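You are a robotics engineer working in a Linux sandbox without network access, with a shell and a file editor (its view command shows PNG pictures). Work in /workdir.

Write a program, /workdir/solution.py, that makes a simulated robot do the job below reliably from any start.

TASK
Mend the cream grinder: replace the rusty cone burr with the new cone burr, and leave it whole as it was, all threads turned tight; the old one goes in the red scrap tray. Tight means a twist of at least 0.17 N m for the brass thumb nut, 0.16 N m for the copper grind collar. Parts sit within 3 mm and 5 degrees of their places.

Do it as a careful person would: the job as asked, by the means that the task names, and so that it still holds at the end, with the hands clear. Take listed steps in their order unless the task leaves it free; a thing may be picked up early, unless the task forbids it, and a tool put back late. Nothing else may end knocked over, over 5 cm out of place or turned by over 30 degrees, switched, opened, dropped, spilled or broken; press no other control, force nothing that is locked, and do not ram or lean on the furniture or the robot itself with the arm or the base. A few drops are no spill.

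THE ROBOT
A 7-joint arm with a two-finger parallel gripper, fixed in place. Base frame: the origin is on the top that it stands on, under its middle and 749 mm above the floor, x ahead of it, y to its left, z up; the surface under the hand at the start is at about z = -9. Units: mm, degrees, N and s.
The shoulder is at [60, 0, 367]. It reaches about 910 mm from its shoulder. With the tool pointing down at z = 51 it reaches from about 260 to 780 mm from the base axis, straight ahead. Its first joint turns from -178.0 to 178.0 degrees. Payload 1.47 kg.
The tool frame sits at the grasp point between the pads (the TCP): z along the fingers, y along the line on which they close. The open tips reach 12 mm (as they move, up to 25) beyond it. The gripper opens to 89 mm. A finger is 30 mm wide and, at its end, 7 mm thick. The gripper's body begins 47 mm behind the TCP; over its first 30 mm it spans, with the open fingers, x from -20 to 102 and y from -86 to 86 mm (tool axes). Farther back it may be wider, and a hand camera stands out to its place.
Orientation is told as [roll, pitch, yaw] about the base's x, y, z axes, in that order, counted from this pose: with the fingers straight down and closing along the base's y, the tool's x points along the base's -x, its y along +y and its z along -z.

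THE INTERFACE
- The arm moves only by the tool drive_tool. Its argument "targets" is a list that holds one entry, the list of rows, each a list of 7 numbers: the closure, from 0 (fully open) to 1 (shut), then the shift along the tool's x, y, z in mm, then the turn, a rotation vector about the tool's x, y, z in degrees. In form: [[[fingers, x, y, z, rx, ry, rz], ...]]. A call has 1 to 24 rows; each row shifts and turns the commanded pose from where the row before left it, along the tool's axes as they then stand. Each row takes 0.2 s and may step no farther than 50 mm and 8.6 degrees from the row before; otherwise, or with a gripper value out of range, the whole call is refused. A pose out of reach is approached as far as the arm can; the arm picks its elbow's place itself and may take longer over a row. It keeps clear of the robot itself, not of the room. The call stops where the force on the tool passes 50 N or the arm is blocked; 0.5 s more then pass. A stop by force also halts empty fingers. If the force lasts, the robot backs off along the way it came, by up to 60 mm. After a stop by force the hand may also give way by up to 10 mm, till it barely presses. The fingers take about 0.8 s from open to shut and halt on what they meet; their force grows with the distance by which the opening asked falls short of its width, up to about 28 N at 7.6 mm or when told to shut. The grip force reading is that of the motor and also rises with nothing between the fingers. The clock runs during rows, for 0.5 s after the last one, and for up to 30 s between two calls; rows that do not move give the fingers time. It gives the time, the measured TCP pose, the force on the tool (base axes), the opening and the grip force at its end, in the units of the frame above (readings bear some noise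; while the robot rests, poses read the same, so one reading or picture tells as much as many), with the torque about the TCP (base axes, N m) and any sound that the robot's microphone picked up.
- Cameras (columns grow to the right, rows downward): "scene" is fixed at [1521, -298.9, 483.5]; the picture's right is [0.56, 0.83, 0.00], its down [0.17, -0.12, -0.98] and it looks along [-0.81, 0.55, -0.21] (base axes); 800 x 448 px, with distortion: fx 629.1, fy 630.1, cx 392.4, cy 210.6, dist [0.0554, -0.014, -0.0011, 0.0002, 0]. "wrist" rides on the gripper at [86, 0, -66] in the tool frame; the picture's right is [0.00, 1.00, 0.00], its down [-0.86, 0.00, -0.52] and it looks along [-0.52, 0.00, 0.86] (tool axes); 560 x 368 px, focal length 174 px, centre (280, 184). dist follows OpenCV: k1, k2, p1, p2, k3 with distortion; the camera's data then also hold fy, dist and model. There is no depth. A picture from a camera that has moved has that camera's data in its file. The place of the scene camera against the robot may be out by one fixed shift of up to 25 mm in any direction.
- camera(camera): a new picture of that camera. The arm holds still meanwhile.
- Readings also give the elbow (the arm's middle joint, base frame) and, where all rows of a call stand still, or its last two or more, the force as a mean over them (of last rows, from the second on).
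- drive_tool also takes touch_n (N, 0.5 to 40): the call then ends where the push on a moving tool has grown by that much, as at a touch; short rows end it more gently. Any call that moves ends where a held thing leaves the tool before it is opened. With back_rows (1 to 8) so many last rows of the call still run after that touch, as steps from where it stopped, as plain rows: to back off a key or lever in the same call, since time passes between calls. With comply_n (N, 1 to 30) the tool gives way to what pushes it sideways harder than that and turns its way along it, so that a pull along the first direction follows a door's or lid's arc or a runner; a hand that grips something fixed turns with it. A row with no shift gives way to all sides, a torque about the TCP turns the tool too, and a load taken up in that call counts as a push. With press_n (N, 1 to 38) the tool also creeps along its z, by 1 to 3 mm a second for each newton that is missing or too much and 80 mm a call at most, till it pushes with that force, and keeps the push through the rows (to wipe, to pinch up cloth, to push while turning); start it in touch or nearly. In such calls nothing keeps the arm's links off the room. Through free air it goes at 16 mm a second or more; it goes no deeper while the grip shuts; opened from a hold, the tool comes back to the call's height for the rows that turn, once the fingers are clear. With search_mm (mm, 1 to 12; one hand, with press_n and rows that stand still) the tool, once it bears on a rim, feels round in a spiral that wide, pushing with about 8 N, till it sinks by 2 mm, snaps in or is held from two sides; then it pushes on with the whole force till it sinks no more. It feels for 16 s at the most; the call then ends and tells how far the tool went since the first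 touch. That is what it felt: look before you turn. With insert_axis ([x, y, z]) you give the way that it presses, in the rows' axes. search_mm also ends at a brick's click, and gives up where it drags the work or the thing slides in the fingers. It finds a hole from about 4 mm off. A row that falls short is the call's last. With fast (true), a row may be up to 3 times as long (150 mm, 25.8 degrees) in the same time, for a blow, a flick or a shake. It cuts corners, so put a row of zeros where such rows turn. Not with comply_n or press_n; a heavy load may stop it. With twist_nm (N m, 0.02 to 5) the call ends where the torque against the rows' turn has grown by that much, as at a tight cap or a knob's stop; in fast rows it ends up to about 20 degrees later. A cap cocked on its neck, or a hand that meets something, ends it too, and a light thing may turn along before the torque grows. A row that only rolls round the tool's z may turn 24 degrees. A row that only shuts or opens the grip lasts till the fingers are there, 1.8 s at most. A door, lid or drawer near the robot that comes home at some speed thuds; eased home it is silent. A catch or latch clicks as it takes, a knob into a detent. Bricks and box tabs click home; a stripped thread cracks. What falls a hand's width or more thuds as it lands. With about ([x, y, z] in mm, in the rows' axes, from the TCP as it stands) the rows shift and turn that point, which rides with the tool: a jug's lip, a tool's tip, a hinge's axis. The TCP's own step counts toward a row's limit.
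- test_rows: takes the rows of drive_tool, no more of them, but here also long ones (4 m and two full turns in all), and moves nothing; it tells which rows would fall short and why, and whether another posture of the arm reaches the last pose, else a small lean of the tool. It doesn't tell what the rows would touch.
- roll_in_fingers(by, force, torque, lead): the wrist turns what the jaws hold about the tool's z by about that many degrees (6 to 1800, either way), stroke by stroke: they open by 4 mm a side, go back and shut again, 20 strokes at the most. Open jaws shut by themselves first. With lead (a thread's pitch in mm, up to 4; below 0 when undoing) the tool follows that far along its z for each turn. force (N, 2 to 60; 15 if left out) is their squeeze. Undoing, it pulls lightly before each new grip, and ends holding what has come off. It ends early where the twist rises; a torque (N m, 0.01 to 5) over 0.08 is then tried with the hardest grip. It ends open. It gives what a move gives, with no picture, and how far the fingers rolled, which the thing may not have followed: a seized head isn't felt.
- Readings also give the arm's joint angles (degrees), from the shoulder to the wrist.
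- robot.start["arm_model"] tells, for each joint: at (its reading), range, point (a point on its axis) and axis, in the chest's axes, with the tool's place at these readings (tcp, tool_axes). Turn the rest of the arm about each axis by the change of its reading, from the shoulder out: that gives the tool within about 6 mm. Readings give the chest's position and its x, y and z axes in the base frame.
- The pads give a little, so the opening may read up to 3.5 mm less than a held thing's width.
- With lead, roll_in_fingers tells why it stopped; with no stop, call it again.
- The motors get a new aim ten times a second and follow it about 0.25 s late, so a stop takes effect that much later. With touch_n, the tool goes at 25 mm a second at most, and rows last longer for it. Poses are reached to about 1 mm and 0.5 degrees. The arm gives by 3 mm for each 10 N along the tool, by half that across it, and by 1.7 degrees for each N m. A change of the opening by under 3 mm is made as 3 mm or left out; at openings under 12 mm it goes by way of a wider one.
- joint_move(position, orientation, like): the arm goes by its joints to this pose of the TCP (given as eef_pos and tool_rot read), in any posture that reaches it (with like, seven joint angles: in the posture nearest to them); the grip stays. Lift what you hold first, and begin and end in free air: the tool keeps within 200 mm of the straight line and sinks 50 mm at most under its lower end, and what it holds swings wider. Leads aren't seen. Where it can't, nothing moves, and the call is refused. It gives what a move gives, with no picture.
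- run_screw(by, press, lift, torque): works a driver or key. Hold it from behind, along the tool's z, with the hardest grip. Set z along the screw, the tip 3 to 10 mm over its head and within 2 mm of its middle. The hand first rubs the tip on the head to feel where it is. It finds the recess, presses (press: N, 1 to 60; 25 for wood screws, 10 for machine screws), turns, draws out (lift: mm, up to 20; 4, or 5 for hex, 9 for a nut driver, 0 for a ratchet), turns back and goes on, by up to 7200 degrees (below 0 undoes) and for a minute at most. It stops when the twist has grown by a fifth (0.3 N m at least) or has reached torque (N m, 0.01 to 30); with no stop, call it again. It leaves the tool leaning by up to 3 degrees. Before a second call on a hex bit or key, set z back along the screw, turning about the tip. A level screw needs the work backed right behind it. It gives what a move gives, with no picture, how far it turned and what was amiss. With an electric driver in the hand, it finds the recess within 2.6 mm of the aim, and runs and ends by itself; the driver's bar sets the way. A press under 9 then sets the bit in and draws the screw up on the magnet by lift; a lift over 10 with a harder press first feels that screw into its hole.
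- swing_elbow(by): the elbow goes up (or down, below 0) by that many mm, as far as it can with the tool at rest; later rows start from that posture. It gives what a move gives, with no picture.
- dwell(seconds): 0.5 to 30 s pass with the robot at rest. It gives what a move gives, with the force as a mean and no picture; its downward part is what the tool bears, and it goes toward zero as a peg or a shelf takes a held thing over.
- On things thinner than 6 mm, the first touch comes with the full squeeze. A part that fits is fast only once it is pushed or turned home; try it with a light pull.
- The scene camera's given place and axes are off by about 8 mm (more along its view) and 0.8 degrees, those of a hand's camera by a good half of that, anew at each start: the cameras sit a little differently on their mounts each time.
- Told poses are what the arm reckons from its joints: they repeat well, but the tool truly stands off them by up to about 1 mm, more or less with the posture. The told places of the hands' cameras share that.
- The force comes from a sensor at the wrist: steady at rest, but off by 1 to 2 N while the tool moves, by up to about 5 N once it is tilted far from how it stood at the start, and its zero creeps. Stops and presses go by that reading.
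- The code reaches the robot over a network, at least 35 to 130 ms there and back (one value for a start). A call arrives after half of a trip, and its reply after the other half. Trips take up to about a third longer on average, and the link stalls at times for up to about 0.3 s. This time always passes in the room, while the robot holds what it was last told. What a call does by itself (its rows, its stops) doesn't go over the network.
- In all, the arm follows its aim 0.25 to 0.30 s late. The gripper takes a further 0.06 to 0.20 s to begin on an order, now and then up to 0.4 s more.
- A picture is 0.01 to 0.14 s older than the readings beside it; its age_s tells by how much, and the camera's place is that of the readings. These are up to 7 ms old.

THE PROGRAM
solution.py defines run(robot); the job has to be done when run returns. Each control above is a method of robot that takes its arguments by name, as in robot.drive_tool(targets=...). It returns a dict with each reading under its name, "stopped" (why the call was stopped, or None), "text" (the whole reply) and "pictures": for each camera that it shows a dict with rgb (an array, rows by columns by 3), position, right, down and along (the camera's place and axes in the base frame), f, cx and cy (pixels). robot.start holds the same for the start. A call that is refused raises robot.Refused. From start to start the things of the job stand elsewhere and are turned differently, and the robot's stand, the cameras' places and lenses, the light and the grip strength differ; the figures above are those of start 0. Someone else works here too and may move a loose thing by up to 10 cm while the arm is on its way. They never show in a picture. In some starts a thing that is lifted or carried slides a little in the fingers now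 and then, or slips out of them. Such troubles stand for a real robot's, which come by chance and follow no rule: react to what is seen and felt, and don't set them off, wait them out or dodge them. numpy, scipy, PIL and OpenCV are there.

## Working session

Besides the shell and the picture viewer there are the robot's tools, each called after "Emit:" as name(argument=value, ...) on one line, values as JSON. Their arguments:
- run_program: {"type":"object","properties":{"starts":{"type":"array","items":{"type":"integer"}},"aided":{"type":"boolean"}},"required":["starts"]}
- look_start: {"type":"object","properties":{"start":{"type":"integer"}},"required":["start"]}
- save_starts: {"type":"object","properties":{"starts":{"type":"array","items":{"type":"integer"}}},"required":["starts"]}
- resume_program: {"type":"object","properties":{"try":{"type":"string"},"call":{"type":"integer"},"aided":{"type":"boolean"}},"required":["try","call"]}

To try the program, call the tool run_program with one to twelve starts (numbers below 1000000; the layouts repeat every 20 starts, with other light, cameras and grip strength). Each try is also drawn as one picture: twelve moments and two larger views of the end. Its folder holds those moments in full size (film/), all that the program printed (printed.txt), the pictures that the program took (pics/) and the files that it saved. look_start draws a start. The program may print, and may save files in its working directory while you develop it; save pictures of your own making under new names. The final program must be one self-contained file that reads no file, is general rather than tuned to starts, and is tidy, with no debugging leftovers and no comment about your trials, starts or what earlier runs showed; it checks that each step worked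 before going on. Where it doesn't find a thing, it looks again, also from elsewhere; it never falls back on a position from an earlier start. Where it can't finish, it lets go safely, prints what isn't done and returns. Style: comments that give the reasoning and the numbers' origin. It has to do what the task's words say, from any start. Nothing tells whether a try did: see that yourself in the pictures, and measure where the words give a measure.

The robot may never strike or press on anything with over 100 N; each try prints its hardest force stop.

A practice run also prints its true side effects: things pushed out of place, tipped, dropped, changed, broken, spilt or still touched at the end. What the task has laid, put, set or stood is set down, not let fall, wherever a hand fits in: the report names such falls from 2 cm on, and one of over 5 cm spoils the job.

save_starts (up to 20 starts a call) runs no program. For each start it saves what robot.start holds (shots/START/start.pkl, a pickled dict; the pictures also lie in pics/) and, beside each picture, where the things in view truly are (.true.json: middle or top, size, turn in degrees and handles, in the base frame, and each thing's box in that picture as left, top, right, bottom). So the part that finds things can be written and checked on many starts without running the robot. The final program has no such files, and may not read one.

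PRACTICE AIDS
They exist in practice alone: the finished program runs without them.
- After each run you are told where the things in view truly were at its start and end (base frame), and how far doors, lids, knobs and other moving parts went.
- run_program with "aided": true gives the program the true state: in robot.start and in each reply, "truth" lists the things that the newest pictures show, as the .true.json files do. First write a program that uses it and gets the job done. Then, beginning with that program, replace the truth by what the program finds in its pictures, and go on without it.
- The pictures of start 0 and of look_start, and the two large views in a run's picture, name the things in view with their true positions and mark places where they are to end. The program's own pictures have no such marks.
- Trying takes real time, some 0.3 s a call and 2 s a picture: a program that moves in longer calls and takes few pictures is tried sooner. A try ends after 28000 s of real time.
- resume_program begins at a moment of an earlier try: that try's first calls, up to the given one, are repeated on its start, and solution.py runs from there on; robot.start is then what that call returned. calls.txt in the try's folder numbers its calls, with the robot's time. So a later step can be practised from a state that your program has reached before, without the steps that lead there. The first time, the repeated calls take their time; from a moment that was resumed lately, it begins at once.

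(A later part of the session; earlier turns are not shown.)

```bash
cd /workdir/runs; for d in 01[2-8]_start*; do [ -f $d/log.txt ] || continue; n=$(grep -c '>park\|>insert\|>shift\|>scrap' $d/log.txt); echo -n "$d carries $n: "; grep -o '!![a-z_]* Trouble(.the [a-z ]* slipped' $d/log.txt | sed 's/Trouble(.the//; s/ slipped//; s/!!//' | tr '\n' ';'; echo; done; sed -n '288,340p' 018_start18/log.txt | cut -c1-220
```

```text
012_start13 carries 4: 
012_start16 carries 7: 
012_start2 carries 0: 
012_start3 carries 8: set_down  brass thumb nut;
014_start0 carries 20: 
014_start1 carries 18: 
014_start2 carries 17: 
014_start3 carries 15: 
014_start4 carries 14: park  brass thumb nut;coax  bellows;
014_start5 carries 15: 
014_start6 carries 16: 
014_start7 carries 12: park  copper grind collar;
014_start8 carries 4: 
014_start9 carries 15: 
015_start10 carries 0: 
015_start11 carries 0: 
015_start12 carries 0: 
015_start14 carries 0: 
015_start15 carries 0: 
015_start17 carries 0: 
015_start18 carries 0: 
015_start19 carries 0: 
015_start20 carries 0: 
015_start21 carries 0: 
015_start28 carries 0: 
015_start39 carries 0: 
016_start10 carries 17: fit  bellows;insert  bellows;
016_start11 carries 17: 
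016_start12 carries 18: offer  ring burr;
016_start14 carries 8: park  copper grind collar;
016_start17 carries 8: 
016_start19 carries 18: 
016_start4 carries 4: take_off  copper grind collar;
016_start8 carries 18: insert  bellows;
018_start13 carries 15: 
018_start14 carries 16: set_down  new cone burr;fit  brass thumb nut;
018_start15 carries 16: 
018_start16 carries 16: fit  ring burr;offer  ring burr;
018_start17 carries 17: shift  new cone burr;
018_start18 carries 10: park  bellows lid;park  brass thumb nut;
018_start4 carries 16: 
018_start8 carries 16: 
   #177 t420 7r d[-0.0 0.0 -6.0] rz0 touch_n=4 | [445.2 -266.6 201.7] H(105.5 l0.1,-0.1) F [-1.7 1.1 -0.2] T0.03 o22.4 row 4: touch true[446.0, -267.0, 180.0] tilt0 yaw85 
  =comes_away -> False 
  >regrip nut 140.00 5.44
   #178 t422 4r d[0.0 0.0 0.0] rz0 | [446.5 -267.4 201.6] H(105.5 l0.1,-0.1) F [-0.4 0.3 -0.2] T0.02 o35.5    
   #179 t425 13r d[0.0 0.0 0.3] rz280 | [446.0 -266.7 201.5] H(-174.8 l0.3,-0.1) F [-0.2 0.5 -0.1] T0.01 o35.5    
    #180 t427 4r d[0.0 0.0 0.0] rz0 | [446.5 -267.3 201.1] H(-174.8 l0.3,0.0) F [-0.1 -0.3 0.1] T0.01 o23.7    
   =shut_on P([0.5 -0.0 27.4] t179.9@180) None 27.80
  #181 t430 12r d[0.0 0.0 -0.8] rz-280 | [446.0 -267.6 202.8] H(105.4 l0.0,-0.0) F [-1.0 -0.6 0.0] T0.02 o23.0  true[446.0, -267.0, 182.0] tilt0 yaw3 
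   #182 t432 7r d[-0.0 0.0 -6.0] rz0 touch_n=4 | [446.3 -267.2 209.3] H(105.2 l0.0,-0.0) F [-0.2 0.1 -0.6] T0.01 o23.0  true[446.0, -267.0, 188.0] tilt0 yaw3 
  =comes_away -> True 
 #183 t434 3r d[-0.0 0.0 -25.0] rz0 | [445.8 -266.8 233.9] H(105.2 l0.0,-0.0) F [-0.4 0.0 -0.6] T0.01 o23.0  true[446.0, -266.0, 213.0] tilt0 yaw3 
 >park
  #184 t436 24r d[-87.3 75.7 79.3] rz156 | [434.9 -315.4 231.1] H(51.7 l0.3,0.0) F [-0.4 0.2 0.0] T0.01 o0.0 row 7: the held thing left the tool heard: thud true[326.0, -568.0, 11.0] tilt29 yaw111 
 !!park Trouble('the brass thumb nut slipped out of the fingers')
>take_off nut
 >make_handy nut
  >find nut
   #185 t437 4r d[-14.2 3.9 -51.6] rz-23 | [431.0 -330.0 283.2] H(75.1 l0.1,-0.1) F [-0.4 -0.1 -0.2] T0.01 o89.0    
   #186 pic 33 find
   #187 t441 16r d[1.5 -21.1 0.2] rz115 | [422.9 -305.6 282.6] H(-40.2 l-0.1,-0.2) F [-0.3 0.2 -0.1] T0.02 o89.0    
   #188 pic 34 find
   #189 t445 16r d[1.4 -21.2 -0.0] rz115 | [448.6 -309.1 282.5] H(-155.0 l-0.0,0.1) F [-0.3 0.0 -0.1] T0.01 o89.0    
   #190 pic 35 find
   =resting_places nut -> ((0.19, P([501.7 -275.0 8.8] t94.8@-46)), (0.17, P([511.5 -267.5 23.0] t95.4@-47)), (0.14, P([515.3 -260.7 8.9] t93.4@-36)), (0.14, P([510.9 -268.3 22.9] t94.6@-35)) ..51) 26s
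   #191 t474 8r d[214.9 53.0 101.0] rz24 | [229.9 -314.9 181.5] H(-178.9 l-0.0,0.1) F [-0.3 0.2 0.0] T0.01 o89.0    
   #192 pic 36 find
   #193 t478 16r d[1.5 20.9 -0.1] rz-115 | [208.0 -301.9 181.7] H(-63.8 l-0.1,-0.2) F [-0.3 0.1 -0.4] T0.02 o89.0    
   #194 pic 37 find
   #195 t482 16r d[1.4 21.0 0.0] rz-115 | [205.3 -327.2 181.6] H(51.3 l-0.0,0.1) F [-0.3 0.1 -0.5] T0.02 o89.0    
   #196 pic 38 find
   =resting_places nut -> ((0.07, P([355.4 -342.3 8.0] t64.5@50)), (0.06, P([351.2 -298.1 10.6] t102.0@-133)), (0.06, P([243.7 -243.1 8.0] t91.0@-171)), (0.06, P([364.1 -291.2 21.1] t64.0@-60)) ..24) 13s
   >right_elbow [427.4 -548.4 181.7]
    #197 t499 14r d[63.9 4.9 -213.4] rz107 | [282.7 -331.7 394.6] H(-56.2 l0.1,-0.0) F [-0.4 0.0 0.0] T0.03 o89.0    
    #198 t501 1r d[0.0 0.0 0.0] rz0 | [282.8 -332.5 395.1] H(-56.1 l-0.1,-0.2) F [-0.4 0.2 -0.1] T0.01 o89.0    
   #199 t505 16r d[127.3 176.8 213.5] rz-116 | [427.2 -547.7 181.6] H(60.0 l-0.0,-0.2) F [-0.3 0.4 -0.3] T0.01 o88.3    
   #200 pic 39 find
   #201 t509 16r d[1.5 -20.9 -0.0] rz115 | [425.7 -522.7 181.8] H(-55.3 l-0.2,-0.3) F [-0.1 0.2 -0.2] T0.02 o89.0    
   #202 pic 40 find
   #203 t513 16r d[1.4 -21.3 0.1] rz115 | [449.7 -532.7 182.3] H(-169.9 l-0.2,0.3) F [-0.2 0.4 -0.1] T0.02 o89.0    
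   #204 pic 41 find
   =resting_places nut -> ((0.51, P([305.0 -645.2 9.4] t89.9@-25)), (0.50, P([304.9 -645.4 9.4] t90.4@-24)), (0.46, P([316.3 -650.6 9.1] t89.6@155)), (0.18, P([317.0 -653.1 8.7] t87.9@140)) ..24) 8s
   >examine nut [310.8 -648.0 9.4]
    #205 t524 6r d[145.1 -81.2 106.0] rz-6 | [324.7 -644.2 75.3] H(-164.0 l0.2,-0.0) F [-0.4 0.4 -0.2] T0.01 o89.0    
    #206 pic 42 examine
    #207 t528 14r d[5.5 21.4 -30.3] rz-95 | [305.5 -633.3 105.6] H(-68.7 l-0.0,0.1) F [-0.1 -0.1 -0.5] T0.02 o89.0    
    #208 pic 43 examine
    #209 t532 16r d[1.4 21.3 -0.2] rz-115 | [300.1 -658.6 106.1] H(46.0 l0.1,0.1) F [-0.3 0.3 -0.3] T0.01 o89.0    
    #210 pic 44 examine
    =resting_places nut -> ((0.39, P([304.3 -646.2 7.5] t90.5@-23)), (0.38, P([315.8 -651.3 7.7] t88.1@156)), (0.26, P([310.0 -653.1 7.9] t88.1@57)), (0.26, P([317.0 -642.3 8.1] t91.3@-122)) ..10) 
  >shift nut
  !!shift OutOfReach('the brass thumb nut cannot be reached')
>take_off nut
 >make_handy nut
```

View /workdir/runs/018_start18/film.png

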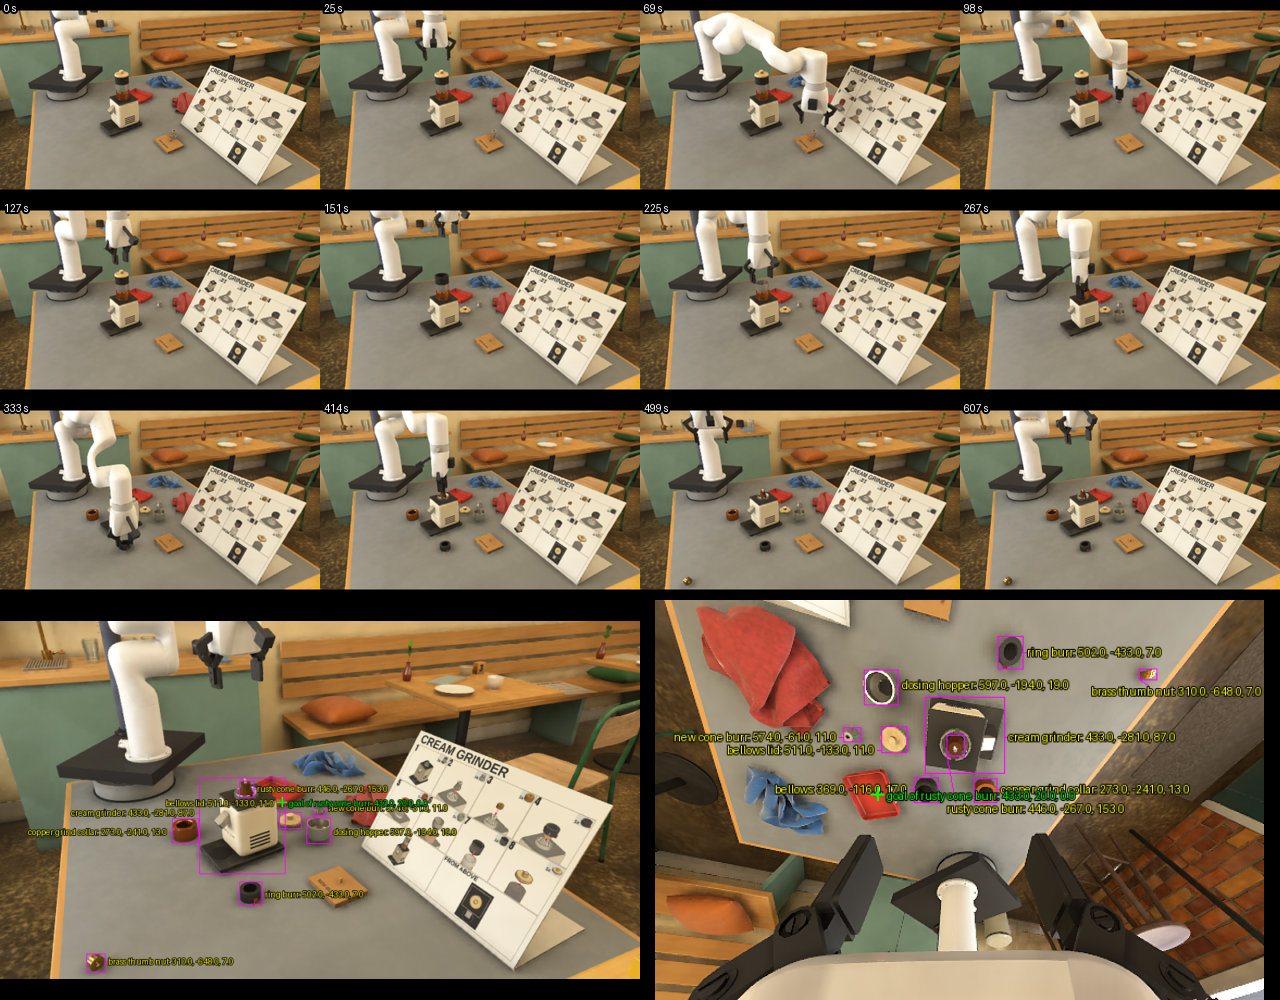

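```bash
cd /workdir/dev; cat src/00_head.py src/10_arm.py
```

```text
"""Replace the cone burr of the cream grinder.

The grinder is a stack of round parts on one upright axis. They come off from
the top, are stood on bare table, and go back in the leaflet's order. Every
part is measured with the hand camera before it is gripped and again in the
fingers, so a part that has been moved or has slipped is dealt with as it is.

Units are mm, degrees, N and N m. Sizes of parts and of the hand were measured
in pictures and by touch; all places and heights are found anew at run time.
"""
import copy
import re
from dataclasses import dataclass
from functools import cache, cached_property
from itertools import islice

import cv2
import numpy as np
from scipy import ndimage
from scipy.optimize import least_squares
from scipy.spatial.transform import Rotation

EX, EY, UP = np.eye(3)


class Trouble(Exception):
    """A step did not work out; the message says which."""


class OutOfReach(Trouble):
    """There is no clear way for the arm to do something."""


def unit(v):
    v = np.asarray(v, float)
    return v / np.maximum(np.linalg.norm(v, axis=-1, keepdims=True), 1e-9)


def rot(vector):
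    """Matrix of a rotation vector given in degrees."""
    return cv2.Rodrigues(np.radians(np.asarray(vector, float)))[0]


def rotvec(matrix):
    return Rotation.from_matrix(matrix).as_rotvec(degrees=True)


def wrap(angle, period=360.0):
    return (angle + period / 2) % period - period / 2


def compass(angle):
    """Level unit vector(s) at this angle from the base's x axis."""
    a = np.radians(angle)
    return np.stack([np.cos(a), np.sin(a), np.zeros_like(a)], -1)


def bearing(v):
    return float(np.degrees(np.arctan2(v[1], v[0])))


def angle_between(a, b):
    return float(np.degrees(np.arccos(np.clip(unit(a) @ unit(b), -1, 1))))


def swing(a, b):
    """Rotation vector of the shortest turn from direction a to direction b."""
    return unit(np.cross(a, b)) * angle_between(a, b)


def at_height(p, z):
    return np.array([p[0], p[1], z], float)


def level_distance(a, b):
    return np.linalg.norm(np.asarray(a)[..., :2] - np.asarray(b)[..., :2], axis=-1)


def lattice(*axes):
    """All combinations of the given coordinates, one to a row."""
    return np.stack(np.meshgrid(*axes, indexing="ij"), -1).reshape(-1, len(axes)).astype(float)


# ---------------------------------------------------------------- the arm

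FINGERS_DOWN = np.diag([-1.0, 1.0, -1.0])
SHOULDER = np.array([60.0, 0.0, 367.0])
CAMERA = np.array([86.0, 0.0, -66.0])  # in the tool's frame
FULL_OPENING = 89.0
MAX_ROWS = 24
ROW_SHIFT, ROW_TURN, ROW_ROLL = 45.0, 8.4, 23.5  # just inside drive_tool's limits


def tip_reach(opening):
    """How far the tips stand beyond the TCP: the fingers swing forward as they shut."""
    return float(np.interp(opening, [0, 20, 36, 58, 75, 89], [24.3, 25.3, 24.5, 21.6, 17.5, 12.2]))


def azimuth(p):
    return bearing(p - SHOULDER)


def hand(heading, lean=(0, 0, 0)):
    """Tool axes: fingers down with the camera on the side `heading`, then leant over."""
    return rot(lean) @ rot(UP * (heading + 180)) @ FINGERS_DOWN


def heading_and_lean(axes):
    lean = swing(-UP, axes[:, 2])
    return bearing(rot(-lean) @ axes[:, 0]), lean


def outward_lean(p, angle):
    """The lean that points the fingers away from the robot, which lengthens its reach."""
    return np.cross(compass(azimuth(p)), UP) * angle


@cache
def hand_points(opening):
    """Points on the hull of fingers, body, camera and flange, in the tool's frame."""
    tip, half = tip_reach(opening), opening / 2
    points = []
    for back, thick in ((0, 7), (11, 7), (13, 14), (28, 14), (44, 15), (56, 26), (70, 42), (95, 42)):
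        across = [side * (half + t) for side in (-1, 1) for t in (0, thick / 2, thick)]
        points.append(lattice(np.linspace(-15, 15, 5), across, [tip - back]))
    for z, depth, width in ((-47, 20, 52), (-77, 22, 58), (-105, 34, 55), (-130, 38, 45)):
        points.append(lattice([-depth, 0, depth], np.linspace(-width, width, 7), [z]))
    points.append(lattice([68, 86, 104], [-18, 0, 18], [-46, -66, -88]))
    points += [45 * compass(np.arange(0, 360, 30)) + UP * z for z in (-155, -190, -225, -260)]
    return np.vstack(points)


class Kinematics:
    """The arm's chain, to foresee its reach and where its links will be."""

    def __init__(self, model, chest):
        self.zero = np.array(model["at"])
        self.low, self.high = np.array(model["range"]).T
        self.points = np.array(model["point"]) + chest
        self.axes = np.array(model["axis"])
        self.tcp = np.array(model["tcp"]) + chest
        self.tool = np.array(model["tool_axes"]).T

    def forward(self, q):
        turn, shift = np.eye(3), np.zeros(3)
        points, axes = [], []
        for point, axis, change in zip(self.points, self.axes, q - self.zero):
            points.append(turn @ point + shift)
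            axes.append(turn @ axis)
            turn = turn @ rot(axis * change)
            shift = points[-1] - turn @ point
        return turn @ self.tcp + shift, turn @ self.tool, np.array(points), np.array(axes)

    def solve(self, p, axes, q):
        """Joint angles near q that reach the pose with a little to spare, or None."""
        spare = np.array([3, 3, 3, 3, 3, 3, 4.0])
        # The elbow is straight at about 23 degrees, and is not to come near that.
        low = np.maximum(self.low + spare, [-999, -999, -999, 33, -999, -999, -999])
        for _ in range(30):
            now, now_axes, points, joint_axes = self.forward(q)
            error = np.r_[(p - now) / 300, np.radians(rotvec(axes @ now_axes.T))]
            if np.linalg.norm(error) < 0.006:
                return q
            jacobian = np.vstack([np.cross(joint_axes, now - points).T / 300, joint_axes.T])
            step = jacobian.T @ np.linalg.solve(jacobian @ jacobian.T + 1e-3 * np.eye(6), error)
            step = np.degrees(step) / max(1, np.abs(step).max() / 0.5)
            q = np.clip(q + step, low, self.high - spare)
        return None

    def elbow_up(self, p, axes):
        """The plain posture for a pose: elbow up, in the plane through shoulder and wrist."""
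        toward = azimuth(p - 250 * axes[:, 2])
        roll = np.clip(wrap(toward - heading_and_lean(axes)[0]), -165, 165)
        return self.solve(p, axes, np.array([toward, 25, 0, 105, 0, 60, roll], float))

    def link_points(self, q):
        """Points along the middle of the upper arm and the forearm."""
        joints = self.forward(q)[2]
        return np.vstack([np.linspace(joints[1], joints[3], 5)[3:],
                          np.linspace(joints[3], joints[5], 12)])


class Arm:
    """Moves given as poses in the base frame, on top of drive_tool's relative rows."""

    def __init__(self, robot):
        self.robot = robot
        self.read(robot.start)
        self.chain = Kinematics(robot.start["arm_model"], robot.start["chest position"])
        self.aim, self.aim_axes = self.p, self.axes  # the commanded pose
        self.closure = float(np.clip(1 - self.opening / FULL_OPENING, 0, 1))

    def read(self, reply):
        self.p = np.array(reply["eef_pos"], float)
        self.axes = Rotation.from_euler("xyz", reply["tool_rot"], degrees=True).as_matrix() @ FINGERS_DOWN
        self.q = np.array(reply["joint angles"], float)
        self.force = np.array(reply.get("mean force", reply["ft_force"]), float)
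        self.twist = reply["torque"][2]
        self.opening = reply["opening"]
        self.squeeze = reply["gripper_force"]
        self.stopped = reply["stopped"]

    def order(self, control, **arguments):
        try:
            self.read(control(**arguments))
        except self.robot.Refused as refusal:
            raise Trouble(f"a move was refused ({refusal})") from refusal

    def drive(self, steps, **guards):
        """Run steps (shift, turn) in the tool's axes. True if they ran to their end."""
        for first in range(0, len(steps), MAX_ROWS):
            batch = np.array(steps[first:first + MAX_ROWS], float)
            rows = [[self.closure, *step] for step in batch.tolist()]
            self.order(self.robot.drive_tool, targets=[rows], **guards)
            self.follow_aim(batch)
            if self.stopped:
                return False
        return True

    def follow_aim(self, steps):
        """Keep track of the commanded pose, from which the next rows will start."""
        halted = re.search(r"row (\d+)", self.stopped or "")
        last = int(halted.group(1)) if halted else None
        for number, step in enumerate(steps[:last], 1):
            shift, share = self.aim_axes @ step[:3], 1.0
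            if number == last:
                share = (self.p - self.aim) @ shift / max(shift @ shift, 1e-6)
            self.aim = self.aim + share * shift
            self.aim_axes = self.aim_axes @ rot(np.clip(share, 0, 1) * step[3:])
        reset = self.stopped and "row's line" not in self.stopped
        if reset or np.linalg.norm(self.aim - self.p) > 10:
            self.aim, self.aim_axes = self.p, self.axes

    def is_at(self, p, axes):
        return np.linalg.norm(self.p - p) < 4 and np.linalg.norm(rotvec(self.axes @ axes.T)) < 2.5

    def settle(self):
        """In free air the tool is at its aim, give or take half a millimetre of scatter."""
        gap = self.p - self.aim
        self.aim = self.aim + gap * (1.0 if np.linalg.norm(gap) > 1.6 else 0.35)
        gap = rotvec(self.axes @ self.aim_axes.T)
        self.aim_axes = rot(gap * (1.0 if np.linalg.norm(gap) > 0.9 else 0.25)) @ self.aim_axes

    def through(self, poses, pace=ROW_SHIFT, rest=0, **guards):
        """Go straight from pose to pose, `pace` mm a row, then stand for `rest` rows."""
        steps, p, axes = [], self.aim, self.aim_axes
        for goal, goal_axes in poses:
            shift, turn = goal - p, rotvec(axes.T @ goal_axes)
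            count = int(max(np.linalg.norm(shift) / pace, np.linalg.norm(turn) / ROW_TURN)) + 1
            for _ in range(count):
                steps.append(np.r_[axes.T @ shift, turn] / count)
                axes = axes @ rot(turn / count)
            p = goal
        return self.drive(steps + [np.zeros(6)] * rest, **guards)

    def move(self, p, axes=None, **options):
        return self.through([(p, self.aim_axes if axes is None else axes)], **options)

    def roll(self, angle, pitch=0.0, sink=0.0, pace=ROW_ROLL, rest=0, **guards):
        """Turn about the tool's z (clockwise from above is positive), following a thread of this pitch."""
        count = int(abs(angle) / pace) + 1
        step = np.array([0, 0, pitch / 360, 0, 0, 1]) * angle / count
        first = [np.array([0, 0, sink, 0, 0, 0])] if sink else []
        return self.drive(first + [step] * count + [np.zeros(6)] * rest, **guards)

    @property
    def wound(self):
        """How far the hand is rolled clockwise from the middle of the last joint's range."""
        return wrap(azimuth(self.aim) - heading_and_lean(self.aim_axes)[0] - self.q[6]) + self.q[6]

    def set_opening(self, opening):
        """Have the fingers go to this opening during the next move."""
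        self.closure = float(np.clip(1 - opening / FULL_OPENING, 0, 1))

    def fingers(self, opening):
        self.set_opening(opening)
        return self.drive([np.zeros(6)] * 4)  # the extra rows allow for a gripper that starts late

    def swing_to(self, p, axes):
        """Go by the joints into the plain posture. The tool sags on the way: use it high up."""
        posture = self.chain.elbow_up(p, axes)
        if posture is None:
            raise Trouble("a pose is out of the arm's reach")
        angles = Rotation.from_matrix(axes @ FINGERS_DOWN).as_euler("xyz", degrees=True)
        self.order(self.robot.joint_move, position=p.tolist(), orientation=angles.tolist(), like=posture.tolist())
        self.aim, self.aim_axes = p, axes
        self.settle()


class HeightMap:
    """The top of whatever stands on the table, on a grid about the robot."""

    CELL, HALF = 4.0, 1200.0

    def __init__(self, table):
        ticks = np.arange(-self.HALF, self.HALF, self.CELL)
        self.x, self.y = np.meshgrid(ticks, ticks)
        self.top = np.full(self.x.shape, table, np.float32)

    def local(self, centre, yaw):
        """The cells' coordinates in a frame at `centre`, turned by `yaw`."""
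        (c, s, _), dx, dy = compass(yaw), self.x - centre[0], self.y - centre[1]
        return c * dx + s * dy, c * dy - s * dx

    def add(self, cells, top):
        self.top = np.where(cells, np.maximum(self.top, top), self.top).astype(np.float32)

    def add_box(self, centre, yaw, size, top):
        u, v = self.local(centre, yaw)
        self.add((abs(u) < size[0] / 2) & (abs(v) < size[1] / 2), top)

    def add_post(self, centre, radius, top):
        self.add(np.hypot(self.x - centre[0], self.y - centre[1]) < radius, top)

    def widened(self, by):
        size = 2 * int(round(by / self.CELL)) + 1
        return cv2.dilate(self.top, cv2.getStructuringElement(cv2.MORPH_ELLIPSE, (size, size)))

    def lookup(self, grid, points):
        cells = np.rint((points[..., :2] + self.HALF) / self.CELL).astype(int).clip(0, len(grid) - 1)
        return grid[cells[..., 1], cells[..., 0]]


class Planner:
    """Checks poses and finds ways for the hand and the arm's links over a height map."""

    LINK_RADIUS = 52.0
    WRIST_BACK = 247.0  # from the TCP back to the wrist's middle

    def __init__(self, arm, heights):
        self.arm, self.heights = arm, heights
        self.tight = heights.widened(4)
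        self.roomy = heights.widened(16)
        # Only the robot's own column and mast are taller than this, and it avoids those by itself.
        self.for_links = np.minimum(heights.widened(40), 270)

    def headroom(self, grid, points):
        return float((points[..., 2] - self.heights.lookup(grid, points)).min())

    def reaches(self, p, axes):
        wrist = p - self.WRIST_BACK * axes[:, 2] - SHOULDER
        if np.linalg.norm(wrist) < 260 or np.linalg.norm(wrist[:2]) < 225:  # the arm would fold onto itself
            return False
        chain = self.arm.chain
        q = chain.elbow_up(p, axes)
        return q is not None and self.headroom(self.for_links, chain.link_points(q)) > self.LINK_RADIUS

    def allows(self, p, axes, hull, margin=0.0):
        """Whether the arm can stand at this pose with `hull` (tool frame) clear of everything."""
        clear = self.headroom(self.roomy if margin else self.tight, p + hull @ axes.T) >= margin
        return clear and self.reaches(p, axes)

    def within_reach(self, p, axes):
        """The point p, drawn in or pushed out as far as the wrist needs at that height."""
        wrist = p - self.WRIST_BACK * axes[:, 2] - SHOULDER
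        out = np.hypot(wrist[0], wrist[1])
        # Upper arm and forearm span 640 mm; the wrist's own offset adds or takes the rest.
        farthest = np.sqrt(max(640.0 ** 2 - wrist[2] ** 2, 0)) + 50 * -axes[2, 2]
        return p + at_height(wrist, 0) / out * (np.clip(out, 270, farthest) - out)

    def arch(self, goal, goal_axes, height):
        """Poses up to `height`, round the shoulder to above the goal, and down to it."""
        start, start_axes = self.arm.aim, self.arm.aim_axes
        ends = []
        for p, axes in ((start, start_axes), (goal, goal_axes)):
            heading, lean = heading_and_lean(axes)
            top = self.within_reach(at_height(p, height), axes) if height > p[2] + 1 else p
            # The last joint cannot pass the side that faces the robot, so the
            # heading is counted from the outward direction and never wrapped.
            toward = azimuth(top - self.WRIST_BACK * axes[:, 2])
            roll = wrap(heading - toward)
            if not ends:
                roll = wrap(roll + self.arm.q[6]) - self.arm.q[6]
            ends.append(np.r_[azimuth(top), level_distance(top, SHOULDER), top[2], toward + roll, lean])
        change = ends[1] - ends[0]
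        length = np.linalg.norm([np.radians(change[0]) * max(ends[0][1], ends[1][1]), *change[1:3]])
        count = int(max(length / ROW_SHIFT, 1.05 * np.linalg.norm(change[3:]) / ROW_TURN)) + 2
        poses = [(at_height(SHOULDER + s[1] * compass(s[0]), s[2]), hand(s[3], s[4:]))
                 for s in np.linspace(*ends, count)]
        if np.linalg.norm(poses[0][0] - start) < 1:
            poses = poses[1:]
        if np.linalg.norm(poses[-1][0] - goal) > 1e-3:
            poses.append((goal, goal_axes))
        return poses

    def passable(self, poses, hull, berth):
        start, goal = self.arm.aim, poses[-1][0]
        p, checks = start, []
        for next_p, axes in poses:
            count = int(np.linalg.norm(next_p - p) / 20) + 2
            checks += [(between, axes) for between in np.linspace(p, next_p, count)[1:]]
            p = next_p
        first, last = start + hull @ self.arm.aim_axes.T, goal + hull @ poses[-1][1].T
        # Near its ends a way may be as tight as the ends themselves are.
        least = min(0, self.headroom(self.tight, first), self.headroom(self.tight, last)) - 0.1
        for p, axes in checks:
            points = p + hull @ axes.T
            if min(abs(points - first).max(), abs(points - last).max()) < 45:
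                if self.headroom(self.tight, points) < least:
                    return False
            elif self.headroom(self.roomy, points) < berth:
                return False
        return all(self.reaches(p, axes) for p, axes in checks[2::3])

    def route(self, goal, goal_axes, hull, berth=14.0):
        """The lowest way to a pose that passes `berth` above everything, or None."""
        lowest = min(self.arm.aim[2], goal[2])
        if level_distance(self.arm.aim, goal) > 100:
            # Low things may have been moved since they were seen, so long ways pass over them all.
            lowest = max(lowest, self.heights.top.min() + 52 - (hull @ goal_axes.T)[:, 2].min())
        for height in np.arange(lowest, 480, 30):
            poses = self.arch(goal, goal_axes, height)
            if self.passable(poses, hull, berth):
                return poses
        return None
```

```bash
cd /workdir/dev; cat src/20_vision.py
```

```text
# ---------------------------------------------------------------- pictures and round shapes

def sample(image, pixels, method=cv2.INTER_LINEAR):
    """The image's values at any array of (column, row) places; zero outside it."""
    flat = pixels.reshape(-1, 2).astype(np.float32)
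    padded = np.resize(flat, (len(flat) // 1024 + 1, 1024, 2))
    values = cv2.remap(image, padded, None, method).reshape(-1, *image.shape[2:])
    return values[:len(flat)].reshape(pixels.shape[:-1] + image.shape[2:])


class View:
    """A picture together with the place of its camera."""

    def __init__(self, picture, mount=np.zeros(6), arm=None):
        self.picture = picture
        self.rgb = np.asarray(picture["rgb"], np.float32)
        self.remount(mount)
        self.open = np.zeros(self.rgb.shape[:2], np.float32)  # 1 where the hand hides nothing
        self.open[2:-2, 2:-2] = 1
        if arm is not None:
            self.mask_hand(arm)
        smooth = cv2.GaussianBlur(self.rgb, (0, 0), 0.6)
        self.dx = cv2.Scharr(smooth, cv2.CV_32F, 1, 0) / 32
        self.dy = cv2.Scharr(smooth, cv2.CV_32F, 0, 1) / 32
        xx, yy, xy = (self.dx ** 2).sum(-1), (self.dy ** 2).sum(-1), (self.dx * self.dy).sum(-1)
        # Most of a picture is plain, so a low quantile of the slopes is its grain.
        self.grain = float(np.sqrt(np.quantile(xx + yy, 0.3))) + 0.4
        # Edge directions as doubled angles, of length 1 wherever the edge is clear.
        # Contrast is left out on purpose: on shiny parts it changes with every view.
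        # Only the crest of a slope counts, which leaves out soft shadows.
        slope = np.sqrt(xx + yy)
        crest = np.clip((slope / (cv2.GaussianBlur(slope, (0, 0), 2) + 0.01) - 0.95) / 0.35, 0, 1)
        self.directions = np.dstack([xx - yy, 2 * xy]) * (crest / (xx + yy + (3 * self.grain) ** 2))[..., None]

    def remount(self, mount):
        """Correct the told place by a shift and a turn in the camera's own axes."""
        told = np.column_stack([self.picture[key] for key in ("right", "down", "along")])
        self.eye = np.asarray(self.picture["position"], float) + told @ mount[:3]
        self.axes = told @ rot(mount[3:])

    def squashed(self, centre, direction, ratio):
        """The same picture, with a camera that shows round things squeezed to this ratio."""
        squeeze = np.eye(3) + (ratio - 1) * np.outer(direction, direction)
        view = copy.copy(self)
        view.eye, view.axes = centre + np.linalg.solve(squeeze, self.eye - centre), squeeze @ self.axes
        return view

    def mask(self, points):
        """Leave out of account what lies behind the hull of these points."""
        points = points[(points - self.eye) @ self.axes[:, 2] > 10]
        if len(points):
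            cv2.fillConvexPoly(self.open, cv2.convexHull(np.rint(self.project(points)).astype(np.int32)), 0)

    def drop_long_edges(self, length, near):
        """Forget straight edges longer than `length` mm (at the point `near`): no small part has them."""
        least = length * self.picture["f"] / np.linalg.norm(near - self.eye)
        lines = cv2.createLineSegmentDetector().detect(self.rgb[..., 0].astype(np.uint8))[0]
        for start, end in np.rint(() if lines is None else lines).astype(int).reshape(-1, 2, 2):
            if np.linalg.norm(end - start) > least:
                cv2.line(self.directions, start.tolist(), end.tolist(), (0, 0), 3)

    def mask_hand(self, arm):
        tip, half = tip_reach(arm.opening), arm.opening / 2
        for side in (-1, 1):
            for front, back, inner, outer in ((0, 14, 0, 8), (11, 46, 0, 16), (44, 72, -1, 45)):
                box = lattice([-16, 16], side * (half + np.array([inner, outer])), [tip - front + 1, tip - back])
                self.mask(arm.p + box @ arm.axes.T)
        self.open[-45:] = 0  # the gripper's body

    def project(self, points):
        cam = self.picture
        local = (points - self.eye) @ self.axes
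        depth = np.maximum(local[..., 2], 1e-3)
        x, y = np.clip(local[..., 0] / depth, -9, 9), np.clip(local[..., 1] / depth, -9, 9)
        if "dist" in cam:
            k1, k2, p1, p2, k3 = cam["dist"]
            r = np.minimum(x * x + y * y, 1.0)  # the polynomial folds back far outside the picture
            gain = 1 + k1 * r + k2 * r ** 2 + k3 * r ** 3
            x, y = (x * gain + 2 * p1 * x * y + p2 * (r + 2 * x * x),
                    y * gain + 2 * p2 * x * y + p1 * (r + 2 * y * y))
        return np.stack([cam["cx"] + cam["f"] * x, cam["cy"] + cam.get("fy", cam["f"]) * y], -1) - 0.5

    def sees(self, points):
        return sample(self.open, self.project(points)) > 0.99

    def colours(self, points):
        return sample(self.rgb, self.project(points))

    def busyness(self, radius, near):
        """For each pixel, how full of edges a patch of that radius (mm, at the point `near`) is."""
        size = 0.6 * radius * self.picture["f"] / np.linalg.norm(near - self.eye)
        return cv2.GaussianBlur(np.linalg.norm(self.directions, axis=-1), (0, 0), size)

    def edge_places(self, points, tangents):
        """Pixels of edge points, and the normals of their edges in the picture."""
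        pixels = self.project(points)
        along = unit(self.project(points + 0.1 * tangents) - pixels)
        return pixels, along[..., ::-1] * [1, -1]

    def follows(self, points, tangents):
        """For each edge point, how well the picture's edges run along it (-1 to 1)."""
        pixels, normals = self.edge_places(points, tangents)
        found, nx, ny = sample(self.directions * self.open[..., None], pixels), normals[..., 0], normals[..., 1]
        return found[..., 0] * (nx * nx - ny * ny) + found[..., 1] * 2 * nx * ny

    def nearest_edges(self, pixels, normals, reach):
        """Where an edge of the right direction lies along each normal, and its weight."""
        steps = np.arange(-reach - 1, reach + 1.01, 0.25)
        places = pixels[:, None] + normals[:, None] * steps[:, None]
        dx, dy = sample(self.dx, places, cv2.INTER_CUBIC), sample(self.dy, places, cv2.INTER_CUBIC)
        nx, ny = normals[:, 0, None, None], normals[:, 1, None, None]
        across = np.linalg.norm(dx * nx + dy * ny, axis=-1)
        clear = np.maximum(across - 1.5 * np.linalg.norm(dy * nx - dx * ny, axis=-1), 0)
        peaks = (across == ndimage.maximum_filter1d(across, 5)) & (abs(steps) <= reach)
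        merit = peaks * np.sqrt(clear) * np.exp(-(steps / reach) ** 2)
        index = np.arange(len(pixels)), merit.argmax(1)
        crest = np.maximum(across - 0.7 * across[index][:, None], 1e-6)
        crest *= abs(steps - steps[index[1], None]) <= 1
        offsets = (crest * steps).sum(1) / crest.sum(1)
        strength = (peaks * clear)[index] ** 2
        return pixels + normals * offsets[:, None], strength / (strength + (3 * self.grain) ** 2)


@dataclass
class Pose:
    """Where a round part is: the middle of its foot and the direction of its axis."""
    foot: np.ndarray
    axis: np.ndarray

    @classmethod
    def upright(cls, foot):
        return cls(np.asarray(foot, float), UP)

    @property
    def tilt(self):
        return angle_between(self.axis, UP)

    def at(self, height):
        return self.foot + height * self.axis

    def frame(self):
        side = unit(np.cross(EY if abs(self.axis[1]) < 0.9 else EX, self.axis))
        return np.column_stack([side, np.cross(self.axis, side), self.axis])

    def seen_from(self, p, axes):
        return Pose((self.foot - p) @ axes, self.axis @ axes)

    def carried_by(self, p, axes):
        return Pose(p + axes @ self.foot, axes @ self.axis)


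class Shape:
    """A solid of revolution: closed profiles of (radius, height), and the rims that show as edges."""

    CELL = 0.25

    def __init__(self, profiles, rims, fluted=False):
        self.fluted = fluted
        self.profiles = [np.array(profile, float) for profile in profiles]
        self.rims = np.array(rims, float)
        self.corners = np.vstack(self.profiles)
        self.radius, self.height = self.corners.max(0)
        self.solid = np.zeros((int(self.height / self.CELL) + 5, int(self.radius / self.CELL) + 3), np.uint8)
        for profile in self.profiles:
            cv2.fillPoly(self.solid, [np.rint(profile / self.CELL + [0, 2]).astype(np.int32)], 1)
        self.solid = cv2.erode(self.solid, np.ones((3, 3), np.uint8))

    def contains(self, points):
        """Which of these points, given in the shape's own frame, lie inside its body."""
        rows = np.rint(points[..., 2] / self.CELL + 2).astype(int).clip(0, self.solid.shape[0] - 1)
        columns = np.rint(np.hypot(points[..., 0], points[..., 1]) / self.CELL).astype(int)
        return self.solid[rows, columns.clip(0, self.solid.shape[1] - 1)] > 0

    def hides(self, points, eye):
        rays = points[:, None] + unit(eye - points)[:, None] * np.arange(0.7, 70, 0.9)[:, None]
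        return self.contains(rays).any(1)

    def outline(self, pose, eye, spacing=1.2, around=(), flutes=False):
        """Points and tangents of the edges that show from `eye`, past the (shape, pose) pairs `around`."""
        frame = pose.frame()
        local_eye = (eye - pose.foot) @ frame
        points, tangents = [], []
        for radius, height in self.rims:
            angles = np.linspace(0, 360, max(int(2 * np.pi * radius / spacing), 16), endpoint=False)
            points.append(radius * compass(angles) + height * UP)
            tangents.append(compass(angles + 90))
        for profile in self.profiles:
            # Profiles run up their outer side, and only that has a silhouette.
            for (r0, h0), (r1, h1) in zip(profile, profile[1:]):
                slope = (r1 - r0) / max(h1 - h0, 1e-6)
                cosine = (r0 + slope * (local_eye[2] - h0)) / max(np.hypot(*local_eye[:2]), 1e-6)
                if h1 - h0 < 3 or abs(cosine) > 0.9:
                    continue
                rises = np.arange(spacing / 2, h1 - h0, spacing)[:, None]
                # Flutes show as streaks anywhere between the two silhouettes.
                for side in np.linspace(-1, 1, 7 if flutes else 2):
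                    out = compass(bearing(local_eye) + side * np.degrees(np.arccos(cosine)))
                    points.append((r0 + slope * rises) * out + (h0 + rises) * UP)
                    tangents.append(np.tile(unit(slope * out + UP), (len(rises), 1)))
        points, tangents = np.vstack(points), np.vstack(tangents)
        # Points crowd where an edge runs toward the eye, so they are thinned out there.
        lengths = np.linalg.norm(np.cross(tangents, unit(points - local_eye)), axis=1)
        kept = np.diff(np.floor(np.cumsum(lengths)), prepend=-1) > 0
        points, tangents = points[kept], tangents[kept]
        shown = ~self.hides(points, local_eye)
        points, tangents = pose.foot + points @ frame.T, tangents @ frame.T
        for shape, place in around:
            shown &= ~shape.hides((points - place.foot) @ place.frame(), (eye - place.foot) @ place.frame())
        return points[shown], tangents[shown]

    def surface(self, pose):
        """Points on the rims of the whole profile, which span the part's hull."""
        rings = self.corners[:, :1, None] * compass(np.arange(0, 360, 20)) + self.corners[:, 1:, None] * UP
        return pose.foot + rings.reshape(-1, 3) @ pose.frame().T

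    def agreement(self, pose, views, shifts=np.zeros((1, 3)), blur=0.0, around=()):
        """How well the pictures' edges follow the outline (0 to 1), for each shift of the pose."""
        total, count = np.zeros(len(shifts)), np.zeros(len(shifts))
        expected = 0
        for view in views:
            points, tangents = self.outline(pose, view.eye, 1.2 + 1.5 * blur, around, self.fluted)
            nx, ny = view.edge_places(points, tangents)[1].T
            field = cv2.GaussianBlur(view.directions, (0, 0), blur) if blur else view.directions
            field = np.dstack([field * view.open[..., None], view.open])
            found = sample(field, view.project(points + shifts[:, None]))
            total += found[..., 0] @ (nx * nx - ny * ny) + found[..., 1] @ (2 * nx * ny)
            count += found[..., 2].sum(1)
            expected += len(points)
        # Streaks cover only some of a fluted surface, so less is asked of it.
        return (1.5 if self.fluted else 1) * total / np.maximum(count, 0.6 * expected + 1)

    def matches(self, pose, view, reach, around=()):
        """Outline points paired with the edges found near them: (points, normals, pixels, weights)."""
        points, tangents = self.outline(pose, view.eye, around=around)
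        seen = view.sees(points)
        if not seen.any():
            return points[seen], np.zeros((0, 2)), np.zeros((0, 2)), np.zeros(0)
        pixels, normals = view.edge_places(points[seen], tangents[seen])
        return (points[seen], normals, *view.nearest_edges(pixels, normals, reach))

    def refine(self, pose, views, shifts, turns=(), around=(), reaches=(2.5, 2, 1.5, 1.25)):
        """Fit the pose to the edges. It may change by about the given shift and turn vectors."""
        shifts, turns = np.reshape(shifts, (-1, 3)), np.reshape(turns, (-1, 3))
        start, middle = pose, pose.at(self.height / 2)

        def motion(amounts):
            turn = rot(amounts[len(shifts):] @ turns)
            return middle + amounts[:len(shifts)] @ shifts - turn @ middle, turn

        amounts = np.zeros(len(shifts) + len(turns))
        for reach in reaches:
            shift, turn = motion(amounts)
            pairs = [self.matches(start.carried_by(shift, turn), view, reach, around) for view in views]
            pairs = [((points - shift) @ turn, *rest) for points, *rest in pairs]

            def errors(trial):
                shift, turn = motion(trial)
                return np.concatenate([trial] + [edge_errors(view, points @ turn.T + shift, *rest, reach)
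                                                 for view, (points, *rest) in zip(views, pairs)])

            amounts = least_squares(errors, amounts, max_nfev=12).x
        return start.carried_by(*motion(amounts))


def edge_errors(view, points, normals, pixels, weights, reach):
    """Distances of points from their edges, flattened so that wrong pairs count little."""
    scale = reach / 3.5
    gaps = ((view.project(points) - pixels) * normals).sum(1) / scale
    return np.sign(gaps) * scale * np.sqrt(weights * np.log1p(gaps ** 2))


def calibrate(shape, pose, height_error, views):
    """How the hand camera sits on its mount, from views of one upright part from all sides.

    Each view on its own puts the part a little elsewhere; the right mount makes them agree.
    """
    found = []
    for view in views:
        across = np.arange(-26, 26.1, 1.3)
        towards = [view.axes[:, 0], view.axes[:, 1], unit(pose.foot - view.eye)]
        shifts = lattice(across, across, np.arange(-20, 21, 4)) @ towards
        shift = shifts[shape.agreement(pose, [view], shifts, blur=1.0).argmax()]
        found.append(Pose.upright(pose.foot + shift))
    guess = np.r_[np.zeros(6), pose.foot]
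    spread = np.array([4, 4, 6, 0.5, 0.5, 0.5, 99, 99, height_error])  # mount as the robot's notes give it
    best = guess
    for reaches in ((2.5, 1.5), (1.5,), (1.25,)):
        found = [shape.refine(each, [view], 2 * np.eye(3), reaches=reaches) for view, each in zip(views, found)]
        pairs = [shape.matches(each, view, 1.25) for view, each in zip(views, found)]

        def errors(trial):
            parts = [3 * (trial - guess) / spread]
            for view, each, (points, *rest) in zip(views, found, pairs):
                view.remount(trial[:6])
                parts.append(edge_errors(view, points - each.foot + trial[6:], *rest, 6))
            return np.concatenate(parts)

        best = least_squares(errors, best).x
        for view in views:
            view.remount(best[:6])
        found = [Pose.upright(best[6:])] * len(views)
    return best[:6], found[0]
```

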